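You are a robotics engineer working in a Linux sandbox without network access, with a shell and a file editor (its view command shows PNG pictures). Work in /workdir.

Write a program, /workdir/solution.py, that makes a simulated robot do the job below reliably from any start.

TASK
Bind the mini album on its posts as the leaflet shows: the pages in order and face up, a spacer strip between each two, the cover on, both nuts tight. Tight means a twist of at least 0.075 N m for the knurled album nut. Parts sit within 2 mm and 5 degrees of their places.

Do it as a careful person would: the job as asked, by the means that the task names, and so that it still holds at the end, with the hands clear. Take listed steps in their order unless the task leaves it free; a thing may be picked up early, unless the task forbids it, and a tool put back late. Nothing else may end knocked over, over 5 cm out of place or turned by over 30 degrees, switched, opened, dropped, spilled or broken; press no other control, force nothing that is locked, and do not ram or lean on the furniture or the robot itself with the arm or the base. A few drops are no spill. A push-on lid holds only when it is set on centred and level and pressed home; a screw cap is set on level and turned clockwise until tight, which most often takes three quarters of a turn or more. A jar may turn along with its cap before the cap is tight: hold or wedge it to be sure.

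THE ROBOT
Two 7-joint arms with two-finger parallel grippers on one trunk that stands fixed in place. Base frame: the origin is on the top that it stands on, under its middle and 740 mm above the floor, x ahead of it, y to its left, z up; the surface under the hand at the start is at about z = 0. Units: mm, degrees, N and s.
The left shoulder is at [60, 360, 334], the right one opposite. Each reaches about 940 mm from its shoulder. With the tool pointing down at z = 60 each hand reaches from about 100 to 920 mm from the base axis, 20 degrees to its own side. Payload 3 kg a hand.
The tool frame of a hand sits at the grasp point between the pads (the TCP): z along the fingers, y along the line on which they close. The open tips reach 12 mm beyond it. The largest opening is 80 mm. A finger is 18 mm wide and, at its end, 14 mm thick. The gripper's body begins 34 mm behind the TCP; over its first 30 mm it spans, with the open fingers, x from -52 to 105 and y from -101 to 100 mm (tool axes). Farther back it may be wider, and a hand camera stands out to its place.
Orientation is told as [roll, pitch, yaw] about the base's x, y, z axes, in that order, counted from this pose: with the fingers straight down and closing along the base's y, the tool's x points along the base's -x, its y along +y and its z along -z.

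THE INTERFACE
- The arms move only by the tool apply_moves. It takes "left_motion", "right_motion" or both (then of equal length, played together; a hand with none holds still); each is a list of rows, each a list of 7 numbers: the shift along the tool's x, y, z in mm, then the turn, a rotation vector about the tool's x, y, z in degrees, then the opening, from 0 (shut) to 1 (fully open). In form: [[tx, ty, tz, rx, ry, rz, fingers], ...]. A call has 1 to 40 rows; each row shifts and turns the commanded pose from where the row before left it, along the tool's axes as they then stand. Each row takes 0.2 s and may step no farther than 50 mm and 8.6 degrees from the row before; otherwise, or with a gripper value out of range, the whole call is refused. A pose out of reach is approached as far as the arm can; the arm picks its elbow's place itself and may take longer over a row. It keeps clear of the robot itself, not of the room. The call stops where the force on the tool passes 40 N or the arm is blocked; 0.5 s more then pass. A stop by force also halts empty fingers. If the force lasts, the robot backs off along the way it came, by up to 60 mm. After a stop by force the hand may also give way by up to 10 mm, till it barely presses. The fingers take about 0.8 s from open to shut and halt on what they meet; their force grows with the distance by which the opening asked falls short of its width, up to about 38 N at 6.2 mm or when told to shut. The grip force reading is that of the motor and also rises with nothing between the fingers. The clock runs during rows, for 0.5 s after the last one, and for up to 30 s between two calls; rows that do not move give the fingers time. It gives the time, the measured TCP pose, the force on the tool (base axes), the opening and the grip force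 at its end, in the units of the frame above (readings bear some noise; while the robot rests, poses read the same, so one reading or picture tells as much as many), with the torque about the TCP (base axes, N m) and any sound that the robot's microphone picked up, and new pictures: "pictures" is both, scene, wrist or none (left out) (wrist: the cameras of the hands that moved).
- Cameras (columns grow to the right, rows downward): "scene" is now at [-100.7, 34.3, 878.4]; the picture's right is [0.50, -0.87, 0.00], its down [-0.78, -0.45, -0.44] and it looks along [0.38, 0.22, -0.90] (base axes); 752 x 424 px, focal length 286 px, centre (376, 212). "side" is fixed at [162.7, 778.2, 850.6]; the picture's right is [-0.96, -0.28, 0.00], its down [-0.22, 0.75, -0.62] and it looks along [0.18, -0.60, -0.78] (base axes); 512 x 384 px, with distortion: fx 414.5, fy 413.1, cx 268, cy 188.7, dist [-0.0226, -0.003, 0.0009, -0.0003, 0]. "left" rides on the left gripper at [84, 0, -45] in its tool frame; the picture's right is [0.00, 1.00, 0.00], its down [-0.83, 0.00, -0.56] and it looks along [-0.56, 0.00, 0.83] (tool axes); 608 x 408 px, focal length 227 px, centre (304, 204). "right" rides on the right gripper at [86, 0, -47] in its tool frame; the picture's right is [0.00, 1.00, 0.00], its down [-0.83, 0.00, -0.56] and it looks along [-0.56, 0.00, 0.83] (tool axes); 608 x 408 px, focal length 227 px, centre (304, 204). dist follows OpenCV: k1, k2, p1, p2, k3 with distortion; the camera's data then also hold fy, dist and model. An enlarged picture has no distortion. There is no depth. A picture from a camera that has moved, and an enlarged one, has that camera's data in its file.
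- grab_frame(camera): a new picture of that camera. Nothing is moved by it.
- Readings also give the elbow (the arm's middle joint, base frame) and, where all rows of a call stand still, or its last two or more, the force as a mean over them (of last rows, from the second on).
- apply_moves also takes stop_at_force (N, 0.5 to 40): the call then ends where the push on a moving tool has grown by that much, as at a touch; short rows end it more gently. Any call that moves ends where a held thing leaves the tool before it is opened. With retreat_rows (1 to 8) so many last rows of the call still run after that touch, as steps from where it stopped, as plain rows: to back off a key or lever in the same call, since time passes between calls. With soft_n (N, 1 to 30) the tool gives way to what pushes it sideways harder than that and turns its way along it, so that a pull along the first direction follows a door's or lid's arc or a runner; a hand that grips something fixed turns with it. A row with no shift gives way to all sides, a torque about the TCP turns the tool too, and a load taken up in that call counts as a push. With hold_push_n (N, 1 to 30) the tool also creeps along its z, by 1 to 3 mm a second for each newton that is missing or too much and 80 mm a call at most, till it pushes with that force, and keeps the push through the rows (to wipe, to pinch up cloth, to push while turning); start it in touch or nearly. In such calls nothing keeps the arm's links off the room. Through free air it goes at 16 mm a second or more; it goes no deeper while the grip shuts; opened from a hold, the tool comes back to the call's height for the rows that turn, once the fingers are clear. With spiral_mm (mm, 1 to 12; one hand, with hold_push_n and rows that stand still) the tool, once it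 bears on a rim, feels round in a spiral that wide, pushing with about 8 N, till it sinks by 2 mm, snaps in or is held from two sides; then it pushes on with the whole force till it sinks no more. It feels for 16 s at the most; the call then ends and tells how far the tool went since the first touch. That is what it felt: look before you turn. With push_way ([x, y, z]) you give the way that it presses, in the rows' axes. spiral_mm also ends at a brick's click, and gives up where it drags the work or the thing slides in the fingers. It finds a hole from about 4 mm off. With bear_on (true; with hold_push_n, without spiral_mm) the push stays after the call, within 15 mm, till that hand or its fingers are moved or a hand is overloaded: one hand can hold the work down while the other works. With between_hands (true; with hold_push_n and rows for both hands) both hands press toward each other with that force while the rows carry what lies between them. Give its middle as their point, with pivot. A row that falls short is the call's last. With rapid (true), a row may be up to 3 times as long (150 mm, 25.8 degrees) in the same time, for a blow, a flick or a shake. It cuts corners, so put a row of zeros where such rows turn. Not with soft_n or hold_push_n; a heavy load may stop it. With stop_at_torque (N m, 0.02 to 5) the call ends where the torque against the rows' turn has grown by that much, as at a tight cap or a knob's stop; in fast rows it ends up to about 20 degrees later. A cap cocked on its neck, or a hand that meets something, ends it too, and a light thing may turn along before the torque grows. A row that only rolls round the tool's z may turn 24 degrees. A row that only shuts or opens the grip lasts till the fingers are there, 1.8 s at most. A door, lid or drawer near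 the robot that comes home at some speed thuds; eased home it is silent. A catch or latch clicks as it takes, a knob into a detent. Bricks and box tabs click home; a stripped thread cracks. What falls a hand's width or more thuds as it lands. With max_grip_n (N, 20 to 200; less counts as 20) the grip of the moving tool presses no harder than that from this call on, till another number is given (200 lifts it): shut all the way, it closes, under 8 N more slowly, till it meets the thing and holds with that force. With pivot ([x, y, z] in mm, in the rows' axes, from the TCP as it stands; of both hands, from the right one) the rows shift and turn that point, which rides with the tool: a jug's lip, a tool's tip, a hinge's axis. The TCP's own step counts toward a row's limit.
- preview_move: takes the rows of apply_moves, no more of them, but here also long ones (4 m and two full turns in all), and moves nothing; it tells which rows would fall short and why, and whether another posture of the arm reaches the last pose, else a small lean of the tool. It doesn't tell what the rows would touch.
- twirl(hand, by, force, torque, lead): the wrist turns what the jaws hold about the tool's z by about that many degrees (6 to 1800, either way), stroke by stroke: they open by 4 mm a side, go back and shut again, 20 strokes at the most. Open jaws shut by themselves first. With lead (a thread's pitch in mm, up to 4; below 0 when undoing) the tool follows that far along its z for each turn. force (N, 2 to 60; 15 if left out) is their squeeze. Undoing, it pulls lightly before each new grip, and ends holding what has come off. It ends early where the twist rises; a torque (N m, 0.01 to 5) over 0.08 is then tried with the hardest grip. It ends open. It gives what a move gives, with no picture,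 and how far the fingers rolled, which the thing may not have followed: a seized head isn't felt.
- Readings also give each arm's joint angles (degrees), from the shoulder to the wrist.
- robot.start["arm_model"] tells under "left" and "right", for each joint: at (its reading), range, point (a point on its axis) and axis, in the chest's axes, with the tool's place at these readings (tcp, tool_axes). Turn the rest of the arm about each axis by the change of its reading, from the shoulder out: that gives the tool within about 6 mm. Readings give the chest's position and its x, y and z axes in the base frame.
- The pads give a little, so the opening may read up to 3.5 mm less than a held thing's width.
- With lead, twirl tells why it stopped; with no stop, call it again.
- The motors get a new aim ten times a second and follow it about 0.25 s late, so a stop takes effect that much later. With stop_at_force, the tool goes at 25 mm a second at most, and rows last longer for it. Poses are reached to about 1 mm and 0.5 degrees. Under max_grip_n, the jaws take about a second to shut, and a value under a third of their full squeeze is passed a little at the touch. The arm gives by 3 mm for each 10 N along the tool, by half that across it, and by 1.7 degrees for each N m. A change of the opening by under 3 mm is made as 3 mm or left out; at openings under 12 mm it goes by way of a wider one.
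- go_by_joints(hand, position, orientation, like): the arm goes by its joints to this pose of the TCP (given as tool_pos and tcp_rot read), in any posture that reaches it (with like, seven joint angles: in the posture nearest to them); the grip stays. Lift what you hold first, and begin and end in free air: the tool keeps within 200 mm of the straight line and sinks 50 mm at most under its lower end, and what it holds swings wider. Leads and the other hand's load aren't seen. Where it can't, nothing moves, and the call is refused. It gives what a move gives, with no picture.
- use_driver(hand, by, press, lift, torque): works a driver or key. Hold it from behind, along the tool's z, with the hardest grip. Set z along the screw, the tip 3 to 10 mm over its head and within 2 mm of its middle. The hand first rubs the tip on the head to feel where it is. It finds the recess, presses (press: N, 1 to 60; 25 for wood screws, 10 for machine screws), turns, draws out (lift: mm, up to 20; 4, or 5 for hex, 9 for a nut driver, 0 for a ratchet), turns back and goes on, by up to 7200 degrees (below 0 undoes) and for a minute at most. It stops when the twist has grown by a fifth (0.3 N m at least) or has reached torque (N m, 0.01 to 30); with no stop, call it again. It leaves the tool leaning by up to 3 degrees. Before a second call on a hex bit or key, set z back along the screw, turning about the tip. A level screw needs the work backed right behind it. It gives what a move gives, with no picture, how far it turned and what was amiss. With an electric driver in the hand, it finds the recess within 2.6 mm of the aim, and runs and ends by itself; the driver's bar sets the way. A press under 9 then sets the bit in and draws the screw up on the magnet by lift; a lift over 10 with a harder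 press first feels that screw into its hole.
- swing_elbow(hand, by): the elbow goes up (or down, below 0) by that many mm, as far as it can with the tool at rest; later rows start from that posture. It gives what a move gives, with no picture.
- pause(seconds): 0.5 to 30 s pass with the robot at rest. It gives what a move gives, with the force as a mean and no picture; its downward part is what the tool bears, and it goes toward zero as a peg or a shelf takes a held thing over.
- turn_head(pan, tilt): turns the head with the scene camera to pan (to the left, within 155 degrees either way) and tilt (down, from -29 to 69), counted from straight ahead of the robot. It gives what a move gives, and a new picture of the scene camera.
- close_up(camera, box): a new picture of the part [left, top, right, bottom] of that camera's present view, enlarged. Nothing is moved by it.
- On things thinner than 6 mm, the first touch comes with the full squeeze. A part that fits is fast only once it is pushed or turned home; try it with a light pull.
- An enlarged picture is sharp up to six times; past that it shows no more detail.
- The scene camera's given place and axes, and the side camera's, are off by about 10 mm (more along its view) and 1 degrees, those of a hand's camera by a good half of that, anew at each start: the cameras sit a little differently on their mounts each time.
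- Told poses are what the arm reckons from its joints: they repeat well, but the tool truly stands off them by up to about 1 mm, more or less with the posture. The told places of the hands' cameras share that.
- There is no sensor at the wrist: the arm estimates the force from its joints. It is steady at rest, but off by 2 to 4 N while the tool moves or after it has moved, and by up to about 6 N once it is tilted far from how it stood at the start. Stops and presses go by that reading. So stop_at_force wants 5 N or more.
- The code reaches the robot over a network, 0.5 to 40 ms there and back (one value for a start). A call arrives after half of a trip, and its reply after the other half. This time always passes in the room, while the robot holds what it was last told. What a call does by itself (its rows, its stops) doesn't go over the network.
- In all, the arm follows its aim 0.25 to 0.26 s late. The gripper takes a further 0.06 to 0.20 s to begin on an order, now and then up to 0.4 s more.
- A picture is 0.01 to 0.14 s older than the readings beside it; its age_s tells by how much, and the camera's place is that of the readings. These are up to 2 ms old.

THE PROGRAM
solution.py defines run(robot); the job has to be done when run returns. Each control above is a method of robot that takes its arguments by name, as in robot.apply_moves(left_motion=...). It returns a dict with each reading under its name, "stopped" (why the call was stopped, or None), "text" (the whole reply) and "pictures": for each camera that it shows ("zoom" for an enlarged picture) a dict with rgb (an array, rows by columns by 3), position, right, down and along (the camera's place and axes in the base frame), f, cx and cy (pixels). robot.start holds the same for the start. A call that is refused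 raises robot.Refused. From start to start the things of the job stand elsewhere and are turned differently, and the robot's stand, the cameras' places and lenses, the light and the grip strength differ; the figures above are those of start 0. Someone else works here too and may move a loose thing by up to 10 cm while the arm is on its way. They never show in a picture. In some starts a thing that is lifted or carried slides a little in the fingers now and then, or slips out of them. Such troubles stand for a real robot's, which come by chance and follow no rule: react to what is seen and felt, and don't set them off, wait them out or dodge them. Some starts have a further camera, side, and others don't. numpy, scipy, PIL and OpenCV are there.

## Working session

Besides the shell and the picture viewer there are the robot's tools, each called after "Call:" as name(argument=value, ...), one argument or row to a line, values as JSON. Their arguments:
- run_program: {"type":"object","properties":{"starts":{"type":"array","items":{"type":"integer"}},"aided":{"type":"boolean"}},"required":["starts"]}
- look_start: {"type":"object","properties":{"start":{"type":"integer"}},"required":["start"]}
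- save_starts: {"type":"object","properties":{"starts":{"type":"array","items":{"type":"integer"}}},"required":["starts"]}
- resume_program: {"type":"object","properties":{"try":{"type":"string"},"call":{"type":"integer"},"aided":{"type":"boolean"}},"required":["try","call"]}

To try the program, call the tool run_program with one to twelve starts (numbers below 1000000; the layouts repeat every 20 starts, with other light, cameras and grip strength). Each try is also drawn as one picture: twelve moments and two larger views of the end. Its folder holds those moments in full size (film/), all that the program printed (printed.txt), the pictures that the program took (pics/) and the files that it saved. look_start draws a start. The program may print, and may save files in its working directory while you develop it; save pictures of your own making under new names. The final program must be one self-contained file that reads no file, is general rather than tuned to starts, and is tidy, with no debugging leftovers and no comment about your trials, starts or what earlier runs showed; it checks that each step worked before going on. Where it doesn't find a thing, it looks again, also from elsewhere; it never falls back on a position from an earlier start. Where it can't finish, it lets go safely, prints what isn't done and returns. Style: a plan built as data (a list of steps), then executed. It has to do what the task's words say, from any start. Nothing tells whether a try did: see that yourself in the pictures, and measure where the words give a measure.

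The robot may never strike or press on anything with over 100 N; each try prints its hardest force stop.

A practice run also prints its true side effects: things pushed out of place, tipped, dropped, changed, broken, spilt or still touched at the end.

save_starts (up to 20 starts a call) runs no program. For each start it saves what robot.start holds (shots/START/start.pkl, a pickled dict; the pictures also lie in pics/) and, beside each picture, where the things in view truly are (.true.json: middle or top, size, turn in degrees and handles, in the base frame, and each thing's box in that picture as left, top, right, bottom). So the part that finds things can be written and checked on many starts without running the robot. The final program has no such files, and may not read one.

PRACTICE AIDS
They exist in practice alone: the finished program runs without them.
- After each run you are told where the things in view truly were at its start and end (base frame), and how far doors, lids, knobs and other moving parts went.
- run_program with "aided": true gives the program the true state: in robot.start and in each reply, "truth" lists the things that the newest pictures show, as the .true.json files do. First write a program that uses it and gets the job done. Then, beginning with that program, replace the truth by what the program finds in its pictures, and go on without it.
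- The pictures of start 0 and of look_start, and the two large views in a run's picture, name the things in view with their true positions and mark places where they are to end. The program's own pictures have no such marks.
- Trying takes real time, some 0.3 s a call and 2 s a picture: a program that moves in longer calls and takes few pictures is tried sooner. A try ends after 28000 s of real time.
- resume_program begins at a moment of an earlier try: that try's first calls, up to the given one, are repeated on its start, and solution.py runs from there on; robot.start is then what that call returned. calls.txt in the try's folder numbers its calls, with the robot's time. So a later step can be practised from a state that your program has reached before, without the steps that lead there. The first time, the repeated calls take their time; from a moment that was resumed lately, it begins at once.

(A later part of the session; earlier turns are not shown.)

Call:
run_program(
  starts=[41000,41003,41005,41012,41018,42001,42002,42004,42008,42009,42013,42016],
  aided=true,
)

```text
start 41000: the program ran to its end; ended at 1078 s after 979 calls; force stops 1, the hardest at 40 N; side effects: none; picture: runs/056_start41000/film.png
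truly, at the start (base frame, mm): blue album page middle [340.0, -20.0, 18.0], turned -90.0 degrees; spacer strip middle [335.0, 465.0, 16.0], turned 0.0 degrees; pink album page middle [255.0, 360.0, 18.0], turned -90.0 degrees; spacer strip middle [335.0, -125.0, 16.0], turned 0.0 degrees; green album page middle [425.0, 360.0, 18.0], turned -90.0 degrees; spacer strip middle [335.0, 515.0, 16.0], turned 0.0 degrees; yellow album page middle [255.0, -20.0, 18.0], turned -90.0 degrees; spacer strip middle [335.0, -175.0, 16.0], turned 0.0 degrees; purple album page middle [340.0, 360.0, 16.0], turned -90.0 degrees; rose-print album cover middle [425.0, -20.0, 16.0], turned -90.0 degrees; knurled album nut middle [380.0, 210.0, 12.0], turned -90.0 degrees; knurled album nut middle [380.0, 130.0, 12.0], turned -90.0 degrees; mini album leaflet middle [613.0, 295.0, 133.0], turned -89.0 degrees; keepsake lid middle [590.0, -450.0, 19.0], turned -90.0 degrees; grey craft board middle [350.0, 170.0, 7.0], turned -90.0 degrees; keepsake box middle [345.0, -450.0, 24.0], turned -90.0 degrees
truly, at the end (base frame, mm): blue album page middle [280.0, 170.0, 15.0], turned -90.0 degrees; spacer strip middle [299.0, 170.0, 16.0], turned 90.0 degrees; pink album page middle [280.0, 170.0, 22.0], turned -90.0 degrees; spacer strip middle [299.0, 170.0, 37.0], turned 90.0 degrees; green album page middle [280.0, 170.0, 29.0], turned -90.0 degrees; spacer strip middle [299.0, 170.0, 23.0], turned 90.0 degrees; yellow album page middle [280.0, 170.0, 36.0], turned -90.0 degrees; spacer strip middle [298.0, 170.0, 30.0], turned 90.0 degrees; purple album page middle [280.0, 170.0, 41.0], turned -90.0 degrees; rose-print album cover middle [280.0, 170.0, 44.0], turned -90.0 degrees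; knurled album nut middle [299.0, 210.0, 57.0], turned -86.0 degrees; knurled album nut middle [298.0, 130.0, 57.0], turned -90.0 degrees; keepsake box middle [345.0, -450.0, 24.0], turned -90.0 degrees; napkin middle [549.0, 785.0, 25.0], its own corners [[579.0, 877.0, 2.0], [527.0, 819.0, 10.0], [568.0, 668.0, 0.0], [619.0, 694.0, 48.0]], 18% lying open; keepsake lid middle [590.0, -450.0, 19.0], turned -90.0 degrees
The leaflet's order: blue, pink, green, yellow, purple
  Trying again: the fingers did not get hold of the blue
  Trying again: the fingers did not get hold of the blue
The album is bound.

start 41003: the program ran to its end; ended at 1238 s after 1307 calls; force stops 2, the hardest at 40 N; side effects: none; picture: runs/056_start41003/film.png
truly, at the start (base frame, mm): blue album page middle [340.0, -20.0, 18.0], turned -90.0 degrees; spacer strip middle [335.0, 465.0, 16.0], turned 0.0 degrees; pink album page middle [255.0, 360.0, 18.0], turned -90.0 degrees; spacer strip middle [335.0, -125.0, 16.0], turned 0.0 degrees; green album page middle [425.0, 360.0, 18.0], turned -90.0 degrees; spacer strip middle [335.0, 515.0, 16.0], turned 0.0 degrees; yellow album page middle [255.0, -20.0, 18.0], turned -90.0 degrees; spacer strip middle [335.0, -175.0, 16.0], turned 0.0 degrees; purple album page middle [340.0, 360.0, 16.0], turned -90.0 degrees; rose-print album cover middle [425.0, -20.0, 16.0], turned -90.0 degrees; knurled album nut middle [369.0, 220.0, 12.0], turned -79.0 degrees; knurled album nut middle [380.0, 130.0, 12.0], turned -90.0 degrees; mini album leaflet middle [609.0, 228.0, 133.0], turned -90.0 degrees; grey craft board middle [350.0, 170.0, 7.0], turned -90.0 degrees; album back with posts middle [280.0, 170.0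, 30.0], turned -90.0 degrees; keepsake lid middle [590.0, -450.0, 19.0], turned -90.0 degrees
truly, at the end (base frame, mm): blue album page middle [281.0, 171.0, 15.0], turned -90.0 degrees; spacer strip middle [299.0, 171.0, 30.0], turned 90.0 degrees; pink album page middle [281.0, 171.0, 22.0], turned -89.0 degrees; spacer strip middle [299.0, 170.0, 23.0], turned 91.0 degrees; green album page middle [281.0, 171.0, 29.0], turned -90.0 degrees; spacer strip middle [300.0, 170.0, 37.0], turned 90.0 degrees; yellow album page middle [281.0, 171.0, 36.0], turned -90.0 degrees; spacer strip middle [300.0, 170.0, 16.0], turned 90.0 degrees; purple album page middle [281.0, 171.0, 41.0], turned -90.0 degrees; rose-print album cover middle [281.0, 171.0, 44.0], turned -90.0 degrees; knurled album nut middle [300.0, 210.0, 57.0], turned -76.0 degrees; knurled album nut middle [300.0, 130.0, 57.0], turned -93.0 degrees; keepsake box middle [345.0, -450.0, 24.0], turned -90.0 degrees; napkin middle [549.0, 785.0, 25.0], its own corners [[579.0, 877.0, 2.0], [527.0, 819.0, 10.0], [568.0, 668.0, 0.0], [619.0, 694.0, 48.0]], 18% lying open; keepsake lid middle [590.0, -450.0, 19.0], turned -90.0 degrees
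The leaflet's order: blue, pink, green, yellow, purple
  Trying again: the spacer's holes did not find the posts
The album is bound.

start 41005: the program ran to its end; ended at 1696 s after 1695 calls; force stops 0; side effects: none; picture: runs/056_start41005/film.png
truly, at the start (base frame, mm): blue album page middle [340.0, -20.0, 18.0], turned -90.0 degrees; spacer strip middle [335.0, 465.0, 16.0], turned 0.0 degrees; pink album page middle [255.0, 360.0, 18.0], turned -90.0 degrees; spacer strip middle [335.0, -125.0, 16.0], turned 0.0 degrees; green album page middle [425.0, 360.0, 18.0], turned -90.0 degrees; spacer strip middle [335.0, 515.0, 16.0], turned 0.0 degrees; yellow album page middle [255.0, -20.0, 18.0], turned -90.0 degrees; spacer strip middle [335.0, -175.0, 16.0], turned 0.0 degrees; purple album page middle [340.0, 360.0, 16.0], turned -90.0 degrees; rose-print album cover middle [425.0, -20.0, 16.0], turned -90.0 degrees; knurled album nut middle [380.0, 210.0, 12.0], turned -90.0 degrees; knurled album nut middle [377.0, 111.0, 12.0], turned 14.0 degrees; mini album leaflet middle [618.0, 133.0, 133.0], turned -91.0 degrees; grey craft board middle [350.0, 170.0, 7.0], turned -90.0 degrees; keepsake lid middle [590.0, -450.0, 19.0], turned -90.0 degrees; album back with posts middle [280.0, 170.0, 30.0], turned -90.0 degrees
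truly, at the end (base frame, mm): blue album page middle [280.0, 170.0, 15.0], turned -90.0 degrees; spacer strip middle [298.0, 170.0, 30.0], turned 90.0 degrees; pink album page middle [280.0, 170.0, 22.0], turned -90.0 degrees; spacer strip middle [298.0, 170.0, 16.0], turned 90.0 degrees; green album page middle [280.0, 170.0, 29.0], turned -90.0 degrees; spacer strip middle [299.0, 170.0, 37.0], turned 90.0 degrees; yellow album page middle [280.0, 169.0, 36.0], turned -90.0 degrees; spacer strip middle [298.0, 170.0, 23.0], turned 90.0 degrees; purple album page middle [280.0, 170.0, 41.0], turned -90.0 degrees; rose-print album cover middle [280.0, 170.0, 44.0], turned -90.0 degrees; knurled album nut middle [299.0, 130.0, 57.0], turned -77.0 degrees; knurled album nut middle [385.0, 128.0, 12.0], turned 164.0 degrees; keepsake box middle [345.0, -450.0, 24.0], turned -90.0 degrees; napkin middle [549.0, 785.0, 25.0], its own corners [[580.0, 877.0, 2.0], [527.0, 819.0, 10.0], [568.0, 668.0, 0.0], [619.0, 694.0, 48.0]], 18% lying open; keepsake lid middle [590.0, -450.0, 19.0], turned -90.0 degrees
The leaflet's order: blue, pink, green, yellow, purple
  Trying again: the fingers did not get hold of the pink
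  Trying again: the fingers did not get hold of the pink
  Trying again: the nut has moved
  Trying again: the nut has moved
  Trying again: no grip fits the nut where it lies
  Trying again: no grip fits the nut where it lies
  Trying again: the nut has moved
  Trying again: the nut has moved
  Trying again: the nut has moved
  Trying again: the nut has moved
  Trying again: the nut has moved
  Trying again: the nut has moved
  Trying again: the nut has moved
  Trying again: the nut is not where it was
  Trying again: the nut has moved
  Trying again: the nut has moved
  Trying again: the nut has moved
  Trying again: the nut has moved
  Trying again: the nut has moved
  Trying again: the nut has moved
  Trying again: the nut has moved
  Trying again: the nut has moved
  Trying again: the nut has moved
  Trying again: the nut has moved
  Trying again: the nut has moved
  Trying again: the nut is not where it was
  Trying again: the nut has moved
  Trying again: the nut is not where it was
  Trying again: the nut has moved
Stopped: it went wrong too often
Not done: screw the second nut tight; make sure the first nut is still tight; clear the hands

start 41012: the program ran to its end; ended at 680 s after 626 calls; force stops 0; side effects: none; picture: runs/056_start41012/film.png
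truly, at the start (base frame, mm): blue album page middle [340.0, -20.0, 18.0], turned -90.0 degrees; spacer strip middle [335.0, 465.0, 16.0], turned 0.0 degrees; pink album page middle [255.0, 360.0, 18.0], turned -90.0 degrees; spacer strip middle [335.0, -125.0, 16.0], turned 0.0 degrees; green album page middle [425.0, 360.0, 18.0], turned -90.0 degrees; spacer strip middle [335.0, 515.0, 16.0], turned 0.0 degrees; yellow album page middle [255.0, -20.0, 18.0], turned -90.0 degrees; spacer strip middle [335.0, -175.0, 16.0], turned 0.0 degrees; purple album page middle [340.0, 360.0, 16.0], turned -90.0 degrees; rose-print album cover middle [425.0, -20.0, 16.0], turned -90.0 degrees; knurled album nut middle [380.0, 210.0, 12.0], turned -90.0 degrees; knurled album nut middle [396.0, 141.0, 12.0], turned 65.0 degrees; mini album leaflet middle [608.0, 173.0, 133.0], turned -90.0 degrees; keepsake lid middle [590.0, -450.0, 19.0], turned -90.0 degrees; keepsake box middle [345.0, -450.0, 24.0], turned -90.0 degrees; grey craft board middle [350.0, 170.0, 7.0], turned -90.0 degrees
truly, at the end (base frame, mm): blue album page middle [280.0, 171.0, 15.0], turned -90.0 degrees; spacer strip middle [308.0, 2.0, 8.0], turned 90.0 degrees; pink album page middle [280.0, 171.0, 26.0], turned -90.0 degrees; spacer strip middle [335.0, -125.0, 16.0], turned 0.0 degrees; green album page middle [268.0, 228.0, 21.0], turned -88.0 degrees; spacer strip middle [299.0, 171.0, 16.0], turned 90.0 degrees; yellow album page middle [267.0, -19.0, 18.0], turned -89.0 degrees; spacer strip middle [335.0, -175.0, 16.0], turned 0.0 degrees; purple album page middle [340.0, 360.0, 16.0], turned -90.0 degrees; rose-print album cover middle [425.0, -20.0, 16.0], turned -90.0 degrees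; knurled album nut middle [380.0, 210.0, 12.0], turned -90.0 degrees; knurled album nut middle [396.0, 141.0, 12.0], turned 65.0 degrees; keepsake box middle [345.0, -450.0, 24.0], turned -90.0 degrees; napkin middle [549.0, 785.0, 25.0], its own corners [[579.0, 877.0, 2.0], [527.0, 819.0, 10.0], [568.0, 668.0, 0.0], [619.0, 694.0, 48.0]], 18% lying open; keepsake lid middle [590.0, -450.0, 19.0], turned -90.0 degrees
The leaflet's order: blue, pink, green, yellow, purple
  Trying again: the pink's holes did not find the posts
  Trying again: the pink has shifted too far in the fingers
Stopped: the pink does not lie flat on the stack
Not done: put on page 2; put on spacer 2; put on page 3; put on spacer 3; put on page 4; put on spacer 4; put on page 5; put on the cover; screw the first nut tight; screw the second nut tight; make sure the first nut is still tight; clear the hands

start 41018: the program ran to its end; ended at 1927 s after 1895 calls; force stops 0; side effects: none; picture: runs/056_start41018/film.png
truly, at the start (base frame, mm): blue album page middle [290.0, 30.0, 18.0], turned -90.0 degrees; spacer strip middle [285.0, 515.0, 16.0], turned 0.0 degrees; pink album page middle [205.0, 410.0, 18.0], turned -90.0 degrees; spacer strip middle [285.0, -75.0, 16.0], turned 0.0 degrees; green album page middle [375.0, 410.0, 18.0], turned -90.0 degrees; spacer strip middle [285.0, 565.0, 16.0], turned 0.0 degrees; yellow album page middle [205.0, 30.0, 18.0], turned -90.0 degrees; spacer strip middle [285.0, -125.0, 16.0], turned 0.0 degrees; purple album page middle [290.0, 410.0, 16.0], turned -90.0 degrees; rose-print album cover middle [375.0, 30.0, 16.0], turned -90.0 degrees; knurled album nut middle [330.0, 260.0, 12.0], turned -90.0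 degrees; knurled album nut middle [330.0, 180.0, 12.0], turned -90.0 degrees; mini album leaflet middle [570.0, 223.0, 133.0], turned -89.0 degrees; keepsake lid middle [540.0, -400.0, 19.0], turned -90.0 degrees; grey craft board middle [300.0, 220.0, 7.0], turned -90.0 degrees; album back with posts middle [230.0, 220.0, 30.0], turned -90.0 degrees
truly, at the end (base frame, mm): blue album page middle [227.0, 221.0, 15.0], turned -91.0 degrees; spacer strip middle [246.0, 220.0, 16.0], turned 89.0 degrees; pink album page middle [228.0, 221.0, 22.0], turned -91.0 degrees; spacer strip middle [246.0, 220.0, 37.0], turned 89.0 degrees; green album page middle [227.0, 221.0, 29.0], turned -91.0 degrees; spacer strip middle [246.0, 220.0, 23.0], turned 89.0 degrees; yellow album page middle [227.0, 220.0, 36.0], turned -91.0 degrees; spacer strip middle [246.0, 220.0, 30.0], turned 89.0 degrees; purple album page middle [228.0, 220.0, 41.0], turned -91.0 degrees; rose-print album cover middle [228.0, 220.0, 44.0], turned -91.0 degrees; knurled album nut middle [246.0, 180.0, 57.0], turned -91.0 degrees; knurled album nut middle [312.0, 174.0, 12.0], turned -74.0 degrees; keepsake box middle [295.0, -400.0, 24.0], turned -90.0 degrees; napkin middle [499.0, 835.0, 25.0], its own corners [[529.0, 927.0, 2.0], [477.0, 869.0, 10.0], [518.0, 718.0, 0.0], [569.0, 744.0, 48.0]], 18% lying open; keepsake lid middle [540.0, -400.0, 19.0], turned -90.0 degrees
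The leaflet's order: blue, pink, green, yellow, purple
  Trying again: the fingers did not get hold of the blue
  Trying again: the fingers did not get hold of the blue
  Trying again: the fingers did not get hold of the spacer
  Trying again: the cover's holes did not find the posts
  Trying again: the nut slipped out of the fingers
  Trying again: no grip fits the nut where it lies
  Trying again: no grip fits the nut where it lies
  Trying again: the nut is not where it was
  Trying again: no grip fits the nut where it lies
  Trying again: the nut has moved
  Trying again: the nut has moved
  Trying again: the nut has moved
  Trying again: the nut has moved
  Trying again: the nut has moved
  Trying again: the nut has moved
  Trying again: the nut has moved
  Trying again: the nut has moved
  Trying again: the nut has moved
  Trying again: the nut has moved
  Trying again: the nut has moved
  Trying again: the nut has moved
  Trying again: the nut has moved
  Trying again: the nut has moved
  Trying again: the nut has moved
  Trying again: the nut has moved
  Trying again: the nut has moved
  Trying again: the nut has moved
  Trying again: the nut has moved
  Trying again: the nut has moved
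Stopped: it went wrong too often
Not done: screw the second nut tight; make sure the first nut is still tight; clear the hands

start 42001: the program ran to its end; ended at 1119 s after 1237 calls; force stops 0; side effects: none; picture: runs/056_start42001/film.png
truly, at the start (base frame, mm): blue album page middle [340.0, -20.0, 18.0], turned -90.0 degrees; spacer strip middle [335.0, 465.0, 16.0], turned 0.0 degrees; pink album page middle [255.0, 360.0, 18.0], turned -90.0 degrees; spacer strip middle [335.0, -125.0, 16.0], turned 0.0 degrees; green album page middle [425.0, 360.0, 18.0], turned -90.0 degrees; spacer strip middle [335.0, 515.0, 16.0], turned 0.0 degrees; yellow album page middle [255.0, -20.0, 18.0], turned -90.0 degrees; spacer strip middle [335.0, -175.0, 16.0], turned 0.0 degrees; purple album page middle [340.0, 360.0, 16.0], turned -90.0 degrees; rose-print album cover middle [425.0, -20.0, 16.0], turned -90.0 degrees; knurled album nut middle [380.0, 210.0, 12.0], turned -90.0 degrees; knurled album nut middle [365.0, 141.0, 12.0], turned 16.0 degrees; mini album leaflet middle [607.0, 152.0, 133.0], turned -90.0 degrees; grey craft board middle [350.0, 170.0, 7.0], turned -90.0 degrees; keepsake lid middle [590.0, -450.0, 19.0], turned -90.0 degrees; album back with posts middle [280.0, 170.0, 30.0], turned -90.0 degrees
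truly, at the end (base frame, mm): blue album page middle [280.0, 171.0, 15.0], turned -90.0 degrees; spacer strip middle [299.0, 171.0, 30.0], turned 90.0 degrees; pink album page middle [280.0, 171.0, 22.0], turned -90.0 degrees; spacer strip middle [299.0, 171.0, 16.0], turned 89.0 degrees; green album page middle [280.0, 171.0, 29.0], turned -91.0 degrees; spacer strip middle [299.0, 171.0, 23.0], turned 90.0 degrees; yellow album page middle [280.0, 171.0, 36.0], turned -90.0 degrees; spacer strip middle [299.0, 171.0, 37.0], turned 90.0 degrees; purple album page middle [281.0, 171.0, 41.0], turned -90.0 degrees; rose-print album cover middle [281.0, 171.0, 44.0], turned -90.0 degrees; knurled album nut middle [299.0, 210.0, 57.0], turned -95.0 degrees; knurled album nut middle [299.0, 130.0, 57.0], turned -75.0 degrees; keepsake box middle [345.0, -450.0, 24.0], turned -90.0 degrees; napkin middle [549.0, 785.0, 25.0], its own corners [[579.0, 877.0, 2.0], [527.0, 819.0, 10.0], [568.0, 668.0, 0.0], [619.0, 694.0, 48.0]], 18% lying open; keepsake lid middle [590.0, -450.0, 19.0], turned -90.0 degrees
The leaflet's order: blue, pink, green, yellow, purple
  Trying again: the pink slipped out of the fingers
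  Trying again: the purple slipped out of the fingers
The album is bound.

start 42002: the program ran to its end; ended at 1267 s after 1237 calls; force stops 0; side effects: none; picture: runs/056_start42002/film.png
truly, at the start (base frame, mm): blue album page middle [340.0, -20.0, 18.0], turned -90.0 degrees; spacer strip middle [335.0, 465.0, 16.0], turned 0.0 degrees; pink album page middle [255.0, 360.0, 18.0], turned -90.0 degrees; spacer strip middle [335.0, -125.0, 16.0], turned 0.0 degrees; green album page middle [425.0, 360.0, 18.0], turned -90.0 degrees; spacer strip middle [335.0, 515.0, 16.0], turned 0.0 degrees; yellow album page middle [255.0, -20.0, 18.0], turned -90.0 degrees; spacer strip middle [335.0, -175.0, 16.0], turned 0.0 degrees; purple album page middle [340.0, 360.0, 16.0], turned -90.0 degrees; rose-print album cover middle [425.0, -20.0, 16.0], turned -90.0 degrees; knurled album nut middle [396.0, 220.0, 12.0], turned 76.0 degrees; knurled album nut middle [380.0, 130.0, 12.0], turned -90.0 degrees; mini album leaflet middle [619.0, 200.0, 133.0], turned -91.0 degrees; grey craft board middle [350.0, 170.0, 7.0], turned -90.0 degrees; album back with posts middle [280.0, 170.0, 30.0], turned -90.0 degrees; keepsake lid middle [590.0, -450.0, 19.0], turned -90.0 degrees
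truly, at the end (base frame, mm): blue album page middle [279.0, 170.0, 15.0], turned -90.0 degrees; spacer strip middle [297.0, 170.0, 16.0], turned 90.0 degrees; pink album page middle [279.0, 170.0, 22.0], turned -90.0 degrees; spacer strip middle [297.0, 170.0, 30.0], turned 90.0 degrees; green album page middle [279.0, 170.0, 29.0], turned -90.0 degrees; spacer strip middle [298.0, 170.0, 37.0], turned 90.0 degrees; yellow album page middle [279.0, 170.0, 36.0], turned -90.0 degrees; spacer strip middle [297.0, 170.0, 23.0], turned 90.0 degrees; purple album page middle [280.0, 170.0, 41.0], turned -90.0 degrees; rose-print album cover middle [279.0, 170.0, 44.0], turned -90.0 degrees; knurled album nut middle [298.0, 210.0, 57.0], turned -178.0 degrees; knurled album nut middle [298.0, 130.0, 57.0], turned -94.0 degrees; keepsake box middle [345.0, -450.0, 24.0], turned -90.0 degrees; napkin middle [549.0, 785.0, 25.0], its own corners [[580.0, 877.0, 2.0], [527.0, 819.0, 10.0], [568.0, 668.0, 0.0], [619.0, 694.0, 48.0]], 18% lying open; keepsake lid middle [590.0, -450.0, 19.0], turned -90.0 degrees
The leaflet's order: blue, pink, green, yellow, purple
  Trying again: the spacer slipped out of the fingers
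The album is bound.

start 42004: the program ran to its end; ended at 1254 s after 1221 calls; force stops 0; side effects: none; picture: runs/056_start42004/film.png
truly, at the start (base frame, mm): blue album page middle [340.0, -20.0, 18.0], turned -90.0 degrees; spacer strip middle [335.0, 465.0, 16.0], turned 0.0 degrees; pink album page middle [255.0, 360.0, 18.0], turned -90.0 degrees; spacer strip middle [335.0, -125.0, 16.0], turned 0.0 degrees; green album page middle [425.0, 360.0, 18.0], turned -90.0 degrees; spacer strip middle [335.0, 515.0, 16.0], turned 0.0 degrees; yellow album page middle [255.0, -20.0, 18.0], turned -90.0 degrees; spacer strip middle [335.0, -175.0, 16.0], turned 0.0 degrees; purple album page middle [340.0, 360.0, 16.0], turned -90.0 degrees; rose-print album cover middle [425.0, -20.0, 16.0], turned -90.0 degrees; knurled album nut middle [380.0, 210.0, 12.0], turned -90.0 degrees; knurled album nut middle [380.0, 130.0, 12.0], turned -90.0 degrees; mini album leaflet middle [609.0, 150.0, 133.0], turned -90.0 degrees; keepsake lid middle [590.0, -450.0, 19.0], turned -90.0 degrees; grey craft board middle [350.0, 170.0, 7.0], turned -90.0 degrees; album back with posts middle [280.0, 170.0, 30.0], turned -90.0 degrees
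truly, at the end (base frame, mm): blue album page middle [281.0, 171.0, 15.0], turned -90.0 degrees; spacer strip middle [299.0, 171.0, 16.0], turned 90.0 degrees; pink album page middle [281.0, 170.0, 22.0], turned -90.0 degrees; spacer strip middle [299.0, 171.0, 30.0], turned 90.0 degrees; green album page middle [281.0, 171.0, 29.0], turned -90.0 degrees; spacer strip middle [299.0, 170.0, 23.0], turned 90.0 degrees; yellow album page middle [281.0, 170.0, 36.0], turned -90.0 degrees; spacer strip middle [299.0, 171.0, 37.0], turned 90.0 degrees; purple album page middle [281.0, 170.0, 41.0], turned -90.0 degrees; rose-print album cover middle [281.0, 171.0, 44.0], turned -90.0 degrees; knurled album nut middle [299.0, 210.0, 57.0], turned -90.0 degrees; knurled album nut middle [299.0, 130.0, 57.0], turned -91.0 degrees; keepsake box middle [345.0, -450.0, 24.0], turned -90.0 degrees; napkin middle [549.0, 785.0, 25.0], its own corners [[580.0, 877.0, 2.0], [527.0, 819.0, 10.0], [568.0, 668.0, 0.0], [619.0, 694.0, 48.0]], 18% lying open; keepsake lid middle [590.0, -450.0, 19.0], turned -90.0 degrees
The leaflet's order: blue, pink, green, yellow, purple
  Trying again: the blue has moved
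  Trying again: the blue has moved
  Trying again: the green slipped out of the fingers
  Trying again: no grip fits the nut where it lies
The album is bound.

start 42008: the program ran to its end; ended at 1664 s after 1584 calls; force stops 0; side effects: none; picture: runs/056_start42008/film.png
truly, at the start (base frame, mm): blue album page middle [340.0, 80.0, 18.0], turned -90.0 degrees; spacer strip middle [335.0, 565.0, 16.0], turned 0.0 degrees; pink album page middle [255.0, 460.0, 18.0], turned -90.0 degrees; spacer strip middle [335.0, -25.0, 16.0], turned 0.0 degrees; green album page middle [425.0, 460.0, 18.0], turned -90.0 degrees; spacer strip middle [335.0, 615.0, 16.0], turned 0.0 degrees; yellow album page middle [255.0, 80.0, 18.0], turned -90.0 degrees; spacer strip middle [335.0, -75.0, 16.0], turned 0.0 degrees; purple album page middle [340.0, 460.0, 16.0], turned -90.0 degrees; rose-print album cover middle [425.0, 80.0, 16.0], turned -90.0 degrees; knurled album nut middle [367.0, 316.0, 12.0], turned -117.0 degrees; knurled album nut middle [380.0, 230.0, 12.0], turned -90.0 degrees; mini album leaflet middle [612.0, 253.0, 133.0], turned -90.0 degrees; grey craft board middle [350.0, 270.0, 7.0], turned -90.0 degrees; album back with posts middle [280.0, 270.0, 30.0], turned -90.0 degrees; keepsake lid middle [590.0, -350.0, 19.0], turned -90.0 degrees
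truly, at the end (base frame, mm): blue album page middle [280.0, 271.0, 15.0], turned -90.0 degrees; spacer strip middle [299.0, 270.0, 23.0], turned 90.0 degrees; pink album page middle [280.0, 270.0, 22.0], turned -90.0 degrees; spacer strip middle [299.0, 270.0, 16.0], turned 90.0 degrees; green album page middle [280.0, 271.0, 29.0], turned -90.0 degrees; spacer strip middle [299.0, 270.0, 37.0], turned 90.0 degrees; yellow album page middle [281.0, 270.0, 36.0], turned -90.0 degrees; spacer strip middle [299.0, 270.0, 30.0], turned 90.0 degrees; purple album page middle [281.0, 271.0, 41.0], turned -90.0 degrees; rose-print album cover middle [281.0, 270.0, 44.0], turned -90.0 degrees; knurled album nut middle [348.0, 311.0, 12.0], turned -64.0 degrees; knurled album nut middle [299.0, 230.0, 57.0], turned 180.0 degrees; keepsake box middle [345.0, -350.0, 24.0], turned -90.0 degrees; napkin middle [549.0, 885.0, 25.0], its own corners [[580.0, 977.0, 2.0], [527.0, 919.0, 10.0], [568.0, 768.0, 0.0], [619.0, 794.0, 48.0]], 18% lying open
The leaflet's order: blue, pink, green, yellow, purple
  Trying again: the spacer slipped out of the fingers
  Trying again: no grip fits the nut where it lies
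  Trying again: no grip fits the nut where it lies
  Trying again: the nut is not where it was
  Trying again: the nut is not where it was
  Trying again: the nut is not where it was
  Trying again: the nut is not where it was
  Trying again: the nut is not where it was
  Trying again: the nut is not where it was
  Trying again: the nut is not where it was
  Trying again: the nut is not where it was
  Trying again: the nut is not where it was
  Trying again: the nut is not where it was
  Trying again: the nut is not where it was
  Trying again: the nut is not where it was
  Trying again: the nut is not where it was
  Trying again: the nut is not where it was
  Trying again: the nut is not where it was
  Trying again: the nut is not where it was
  Trying again: the nut is not where it was
  Trying again: the nut is not where it was
  Trying again: the nut has moved
  Trying again: no grip fits the nut where it lies
Stopped: it went wrong too often
Not done: screw the second nut tight; make sure the first nut is still tight; clear the hands

start 42009: the program ran to its end; ended at 1058 s after 980 calls; force stops 0; side effects: none; picture: runs/056_start42009/film.png
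truly, at the start (base frame, mm): blue album page middle [340.0, -20.0, 18.0], turned -90.0 degrees; spacer strip middle [335.0, 465.0, 16.0], turned 0.0 degrees; pink album page middle [255.0, 360.0, 18.0], turned -90.0 degrees; spacer strip middle [335.0, -125.0, 16.0], turned 0.0 degrees; green album page middle [425.0, 360.0, 18.0], turned -90.0 degrees; spacer strip middle [335.0, 515.0, 16.0], turned 0.0 degrees; yellow album page middle [255.0, -20.0, 18.0], turned -90.0 degrees; spacer strip middle [335.0, -175.0, 16.0], turned 0.0 degrees; purple album page middle [340.0, 360.0, 16.0], turned -90.0 degrees; rose-print album cover middle [425.0, -20.0, 16.0], turned -90.0 degrees; knurled album nut middle [380.0, 210.0, 12.0], turned -90.0 degrees; knurled album nut middle [373.0, 140.0, 12.0], turned -72.0 degrees; mini album leaflet middle [620.0, 170.0, 133.0], turned -90.0 degrees; keepsake lid middle [590.0, -450.0, 19.0], turned -90.0 degrees; grey craft board middle [350.0, 170.0, 7.0], turned -90.0 degrees
truly, at the end (base frame, mm): blue album page middle [279.0, 170.0, 15.0], turned -90.0 degrees; spacer strip middle [298.0, 170.0, 23.0], turned 90.0 degrees; pink album page middle [279.0, 170.0, 22.0], turned -90.0 degrees; spacer strip middle [298.0, 170.0, 16.0], turned 90.0 degrees; green album page middle [280.0, 170.0, 29.0], turned -90.0 degrees; spacer strip middle [298.0, 170.0, 30.0], turned 90.0 degrees; yellow album page middle [280.0, 170.0, 36.0], turned -90.0 degrees; spacer strip middle [298.0, 170.0, 37.0], turned 90.0 degrees; purple album page middle [280.0, 170.0, 41.0], turned -90.0 degrees; rose-print album cover middle [280.0, 170.0, 44.0], turned -90.0 degrees; knurled album nut middle [298.0, 210.0, 57.0], turned -106.0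 degrees; knurled album nut middle [298.0, 130.0, 57.0], turned -163.0 degrees; keepsake box middle [345.0, -450.0, 24.0], turned -90.0 degrees; napkin middle [549.0, 785.0, 25.0], its own corners [[579.0, 877.0, 2.0], [527.0, 819.0, 10.0], [568.0, 668.0, 0.0], [619.0, 694.0, 48.0]], 18% lying open; keepsake lid middle [590.0, -450.0, 19.0], turned -90.0 degrees
The leaflet's order: blue, pink, green, yellow, purple
  Trying again: the fingers did not get hold of the spacer
The album is bound.

start 42013: the program ran to its end; ended at 2069 s after 1751 calls; force stops 0; side effects: none; picture: runs/056_start42013/film.png
truly, at the start (base frame, mm): blue album page middle [340.0, -20.0, 18.0], turned -90.0 degrees; spacer strip middle [335.0, 465.0, 16.0], turned 0.0 degrees; pink album page middle [255.0, 360.0, 18.0], turned -90.0 degrees; spacer strip middle [335.0, -125.0, 16.0], turned 0.0 degrees; green album page middle [425.0, 360.0, 18.0], turned -90.0 degrees; spacer strip middle [335.0, 515.0, 16.0], turned 0.0 degrees; yellow album page middle [255.0, -20.0, 18.0], turned -90.0 degrees; spacer strip middle [335.0, -175.0, 16.0], turned 0.0 degrees; purple album page middle [340.0, 360.0, 16.0], turned -90.0 degrees; rose-print album cover middle [425.0, -20.0, 16.0], turned -90.0 degrees; knurled album nut middle [380.0, 210.0, 12.0], turned -90.0 degrees; knurled album nut middle [377.0, 147.0, 12.0], turned -170.0 degrees; mini album leaflet middle [612.0, 166.0, 133.0], turned -90.0 degrees; keepsake lid middle [590.0, -450.0, 19.0], turned -90.0 degrees; grey craft board middle [350.0, 170.0, 7.0], turned -90.0 degrees; album back with posts middle [280.0, 170.0, 30.0], turned -90.0 degrees
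truly, at the end (base frame, mm): blue album page middle [280.0, 170.0, 15.0], turned -90.0 degrees; spacer strip middle [299.0, 170.0, 16.0], turned 90.0 degrees; pink album page middle [281.0, 171.0, 22.0], turned -90.0 degrees; spacer strip middle [299.0, 170.0, 30.0], turned 90.0 degrees; green album page middle [281.0, 170.0, 29.0], turned -90.0 degrees; spacer strip middle [299.0, 170.0, 23.0], turned 90.0 degrees; yellow album page middle [281.0, 170.0, 36.0], turned -90.0 degrees; spacer strip middle [299.0, 170.0, 37.0], turned 90.0 degrees; purple album page middle [281.0, 170.0, 41.0], turned -90.0 degrees; rose-print album cover middle [281.0, 170.0, 44.0], turned -90.0 degrees; knurled album nut middle [299.0, 130.0, 57.0], turned -90.0 degrees; knurled album nut middle [506.0, 94.0, 6.0], turned -115.0 degrees; keepsake box middle [345.0, -450.0, 24.0], turned -90.0 degrees; napkin middle [549.0, 785.0, 25.0], its own corners [[580.0, 877.0, 2.0], [527.0, 819.0, 10.0], [568.0, 668.0, 0.0], [619.0, 694.0, 48.0]], 18% lying open; keepsake lid middle [590.0, -450.0, 19.0], turned -90.0 degrees
The leaflet's order: blue, pink, green, yellow, purple
  Trying again: the nut has moved
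  Trying again: the nut has moved
  Trying again: the nut has moved
  Trying again: the nut has moved
  Trying again: the nut has moved
  Trying again: the nut has moved
  Trying again: the nut has moved
  Trying again: the nut has moved
  Trying again: the nut has moved
  Trying again: the nut has moved
  Trying again: the nut has moved
  Trying again: the nut has moved
  Trying again: the nut did not take the thread
  Trying again: no grip fits the nut where it lies
  Trying again: no grip fits the nut where it lies
  Trying again: no grip fits the nut where it lies
  Trying again: no grip fits the nut where it lies
  Trying again: no grip fits the nut where it lies
  Trying again: no grip fits the nut where it lies
  Trying again: no grip fits the nut where it lies
  Trying again: no grip fits the nut where it lies
  Trying again: no grip fits the nut where it lies
  Trying again: no grip fits the nut where it lies
  Trying again: no grip fits the nut where it lies
  Trying again: no grip fits the nut where it lies
  Trying again: no grip fits the nut where it lies
  Trying again: no grip fits the nut where it lies
  Trying again: no grip fits the nut where it lies
  Trying again: no grip fits the nut where it lies
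  Trying again: no grip fits the nut where it lies
  Trying again: no grip fits the nut where it lies
  Trying again: no grip fits the nut where it lies
  Trying again: no grip fits the nut where it lies
  Trying again: no grip fits the nut where it lies
  Trying again: no grip fits the nut where it lies
  Trying again: no grip fits the nut where it lies
  Trying again: no grip fits the nut where it lies
Stopped: it went wrong too often
Not done: screw the second nut tight; make sure the first nut is still tight; clear the hands

start 42016: the program ran to its end; ended at 1073 s after 1111 calls; force stops 0; side effects: none; picture: runs/056_start42016/film.png
truly, at the start (base frame, mm): blue album page middle [340.0, -20.0, 18.0], turned -90.0 degrees; spacer strip middle [335.0, 465.0, 16.0], turned 0.0 degrees; pink album page middle [255.0, 360.0, 18.0], turned -90.0 degrees; spacer strip middle [335.0, -125.0, 16.0], turned 0.0 degrees; green album page middle [425.0, 360.0, 18.0], turned -90.0 degrees; spacer strip middle [335.0, 515.0, 16.0], turned 0.0 degrees; yellow album page middle [255.0, -20.0, 18.0], turned -90.0 degrees; spacer strip middle [335.0, -175.0, 16.0], turned 0.0 degrees; purple album page middle [340.0, 360.0, 16.0], turned -90.0 degrees; rose-print album cover middle [425.0, -20.0, 16.0], turned -90.0 degrees; knurled album nut middle [360.0, 232.0, 12.0], turned 68.0 degrees; knurled album nut middle [380.0, 130.0, 12.0], turned -90.0 degrees; mini album leaflet middle [619.0, 160.0, 133.0], turned -89.0 degrees; keepsake lid middle [590.0, -450.0, 19.0], turned -90.0 degrees; grey craft board middle [350.0, 170.0, 7.0], turned -90.0 degrees; album back with posts middle [280.0, 170.0, 30.0], turned -90.0 degrees
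truly, at the end (base frame, mm): blue album page middle [281.0, 171.0, 15.0], turned -90.0 degrees; spacer strip middle [299.0, 171.0, 34.0], turned 90.0 degrees; pink album page middle [281.0, 171.0, 22.0], turned -90.0 degrees; spacer strip middle [299.0, 171.0, 16.0], turned 90.0 degrees; green album page middle [281.0, 171.0, 29.0], turned -90.0 degrees; spacer strip middle [299.0, 171.0, 30.0], turned 90.0 degrees; yellow album page middle [255.0, -20.0, 18.0], turned -90.0 degrees; spacer strip middle [299.0, 171.0, 23.0], turned 90.0 degrees; purple album page middle [340.0, 360.0, 16.0], turned -90.0 degrees; rose-print album cover middle [425.0, -20.0, 16.0], turned -90.0 degrees; knurled album nut middle [360.0, 232.0, 12.0], turned 68.0 degrees; knurled album nut middle [380.0, 130.0, 12.0], turned -90.0 degrees; keepsake box middle [345.0, -450.0, 24.0], turned -90.0 degrees; napkin middle [549.0, 785.0, 25.0], its own corners [[580.0, 877.0, 2.0], [527.0, 819.0, 10.0], [568.0, 668.0, 0.0], [619.0, 694.0, 48.0]], 18% lying open; keepsake lid middle [590.0, -450.0, 19.0], turned -90.0 degrees
The leaflet's order: blue, pink, green, yellow, purple
  Trying again: the fingers did not get hold of the spacer
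  Trying again: the fingers did not get hold of the spacer
  Trying again: the place to lay it down is taken
  Trying again: the way to it was blocked
  Trying again: the spacer's holes did not find the posts
Stopped: the spacer does not lie flat on the stack
Not done: put on spacer 3; put on page 4; put on spacer 4; put on page 5; put on the cover; screw the first nut tight; screw the second nut tight; make sure the first nut is still tight; clear the hands
```

```bash
cd /workdir; for s in 41005 41018 42008 42013; do echo == $s; grep -v "    view\|  gap\|by joints\|drawn\|again 2\|posts \[\|choice" runs/056_start$s/log.txt | cut -c1-150 | sed -n '/Step 17/,$p' | grep "Step\|INJECT\|LOST\|fell to\|pull nut\|close nut" | head -13; done
```

```text
== 41005
Step 17: screw the first nut tight   [1467s]
  close nut [377.3 110.7 17.8] h-0.0 t0.3 s 0.78  TRUE [377.0, 111.0, 12.0] y14.0 t0 z[6.0, 18.0]
  INJECT drop nut at 93 of 106
  fell to [350.1 125.5 4.7] h-0.0 t0.3  TRUE [348.0, 125.0, 12.0] y164.0 t180 z[6.0, 18.0]
  close nut [350.9 122.6 19.0] h0.0 t0.1 s 0.40  TRUE [348.0, 125.0, 12.0] y164.0 t180 z[6.0, 18.0]
  close nut [349.0 124.3 16.2] h-0.0 t0.3 s 0.33  TRUE [348.0, 125.0, 12.0] y164.0 t180 z[6.0, 18.0]
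  close nut [380.5 209.8 17.7] h0.0 t0.3 s 0.78  TRUE [380.0, 210.0, 12.0] y-90.0 t0 z[6.0, 18.0]
Step 18: screw the second nut tight   [1692s]
  pull nut from [347.3 124.9 17.8] h0.0 t0.4 by [44.  0.  0.] hand [350.3 124.4 30.2] h-179.5 t0.4 right
  fell to [384.9 127.4 12.4] h0.0 t0.5  TRUE [385.0, 128.0, 12.0] y164.0 t180 z[6.0, 18.0]
  close nut [376.7 135.1 2.7] h-0.0 t1.2 s 0.24  TRUE [385.0, 128.0, 12.0] y164.0 t180 z[6.0, 18.0]
  close nut [385.9 127.7 15.6] h0.0 t0.4 s 0.40  TRUE [385.0, 128.0, 12.0] y164.0 t180 z[6.0, 18.0]
  close nut [386.2 126.5 16.3] h-0.0 t0.3 s 0.32  TRUE [385.0, 128.0, 12.0] y164.0 t180 z[6.0, 18.0]
== 41018
Step 17: screw the first nut tight   [1600s]
  close nut [327.4 180.3 18.3] h0.0 t0.0 s 0.78  TRUE [327.0, 180.0, 12.0] y-90.0 t0 z[6.0, 18.0]
  LOST nut at [327.1 180.3 43.6] h0.0 t0.2 t 1331.8
  fell to [327.9 179.3 13.3] h-0.0 t0.4  TRUE [327.0, 179.0, 12.0] y-91.0 t0 z[6.0, 18.0]
  close nut [291.6 130.9 18.5] h0.0 t0.1 s 0.78  TRUE [291.0, 130.0, 12.0] y-86.0 t0 z[6.0, 18.0]
  INJECT drop nut at 46 of 94
  fell to [279.0 147.6 13.4] h-0.0 t0.4  TRUE [278.0, 147.0, 12.0] y-84.0 t0 z[6.0, 18.0]
  close nut [278.6 147.4 18.4] h-0.0 t0.1 s 0.79  TRUE [278.0, 147.0, 12.0] y-84.0 t0 z[6.0, 18.0]
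  INJECT drop nut at 58 of 72
  fell to [293.3 171.4 3.1] h-0.0 t0.3  TRUE [290.0, 171.0, 12.0] y-70.0 t180 z[6.0, 18.0]
  close nut [327.8 260.4 18.2] h-0.0 t0.2 s 0.79  TRUE [328.0, 260.0, 12.0] y-90.0 t0 z[6.0, 18.0]
Step 18: screw the second nut tight   [1848s]
  pull nut from [290.1 171.4 18.2] h-0.0 t0.3 by [44. -0.  0.] hand [292.5 171.0 30.3] h179.7 t0.2 right
== 42008
Step 17: screw the first nut tight   [1407s]
  close nut [379.8 229.0 18.4] h-0.0 t0.1 s 0.79  TRUE [380.0, 230.0, 12.0] y-90.0 t0 z[6.0, 18.0]
  INJECT drop nut at 70 of 104
  fell to [334.7 229.2 12.9] h0.0 t0.4  TRUE [334.0, 230.0, 12.0] y-90.0 t0 z[6.0, 18.0]
  close nut [334.2 229.1 18.1] h0.0 t0.2 s 0.89  TRUE [334.0, 230.0, 12.0] y-90.0 t0 z[6.0, 18.0]
Step 18: screw the second nut tight   [1619s]
  close nut [366.8 314.5 18.0] h0.0 t0.1 s 0.81  TRUE [367.0, 315.0, 12.0] y-117.0 t0 z[6.0, 18.0]
  INJECT drop nut at 73 of 95
  fell to [326.0 313.4 13.2] h-0.0 t0.6  TRUE [325.0, 314.0, 12.0] y-118.0 t0 z[6.0, 18.0]
  pull nut from [326.0 313.4 17.9] h-0.0 t0.6 by [44.  0.  0.] hand [329.3 314.6 30.1] h-179.8 t0.2 right
  fell to [369.0 314.4 13.2] h-0.0 t1.0  TRUE [368.0, 315.0, 12.0] y-118.0 t0 z[6.0, 18.0]
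  close nut [368.4 314.3 18.2] h-0.0 t0.2 s 0.81  TRUE [368.0, 315.0, 12.0] y-118.0 t0 z[6.0, 18.0]
  INJECT drop nut at 78 of 95
== 42013
Step 17: screw the first nut tight   [1145s]
  close nut [378.2 147.4 18.7] h0.0 t0.1 s 0.75  TRUE [377.0, 147.0, 12.0] y-170.0 t0 z[6.0, 18.0]
  INJECT drop nut at 60 of 105
  fell to [348.7 141.6 13.6] h-0.0 t0.5  TRUE [347.0, 141.0, 12.0] y-167.0 t0 z[6.0, 18.0]
  close nut [348.0 141.6 18.7] h0.0 t0.2 s 0.41  TRUE [347.0, 141.0, 12.0] y-167.0 t0 z[6.0, 18.0]
  close nut [348.1 141.4 18.7] h-0.0 t0.2 s 0.44  TRUE [347.0, 141.0, 12.0] y-167.0 t0 z[6.0, 18.0]
  close nut [347.9 141.3 18.7] h0.0 t0.2 s 0.45  TRUE [347.0, 141.0, 12.0] y-167.0 t0 z[6.0, 18.0]
  close nut [347.9 141.5 18.6] h0.0 t0.2 s 0.44  TRUE [347.0, 141.0, 12.0] y-167.0 t0 z[6.0, 18.0]
  close nut [347.9 141.5 18.7] h0.0 t0.2 s 0.45  TRUE [347.0, 141.0, 12.0] y-167.0 t0 z[6.0, 18.0]
  close nut [348.0 141.5 18.8] h-0.0 t0.2 s 0.45  TRUE [347.0, 141.0, 12.0] y-167.0 t0 z[6.0, 18.0]
  close nut [348.1 141.2 18.7] h-0.0 t0.2 s 0.44  TRUE [347.0, 141.0, 12.0] y-167.0 t0 z[6.0, 18.0]
  close nut [348.1 141.2 18.6] h-0.0 t0.2 s 0.43  TRUE [347.0, 141.0, 12.0] y-167.0 t0 z[6.0, 18.0]
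  close nut [348.1 141.4 19.0] h-0.0 t0.2 s 0.43  TRUE [347.0, 141.0, 12.0] y-167.0 t0 z[6.0, 18.0]
```

```bash
cd /workdir; ls; ls src; wc -l src/*.py; cat build.sh; ls runs | tail -30
```

```text
build.sh
dev
pics
runs
shots
solution.py
src
src_017
src_018
src_019
src_020
src_021
src_022
src_023
src_027
src_051
src_053
start0
dbg.py
p1_vision.py
p2_arm.py
p3_job.py
  129 src/dbg.py
  537 src/p1_vision.py
  240 src/p2_arm.py
 1068 src/p3_job.py
 1974 total
#!/bin/bash
cd /workdir
if [ "$1" = final ]; then cat src/p1_vision.py src/p2_arm.py src/p3_job.py | grep -v '#D$' > solution.py
else cat src/p1_vision.py src/p2_arm.py src/p3_job.py src/dbg.py > solution.py; fi
python3 -c "import solution" && wc -l solution.py
051_start41014
051_start41015
051_start41017
051_start41018
051_start41019
052_start41000
053_start41000
053_start41003
053_start41005
053_start41006
053_start41007
053_start41012
053_start41014
053_start41017
053_start41018
053_start41019
054_start41005
055_start41006
056_start41000
056_start41003
056_start41005
056_start41012
056_start41018
056_start42001
056_start42002
056_start42004
056_start42008
056_start42009
056_start42013
056_start42016
```

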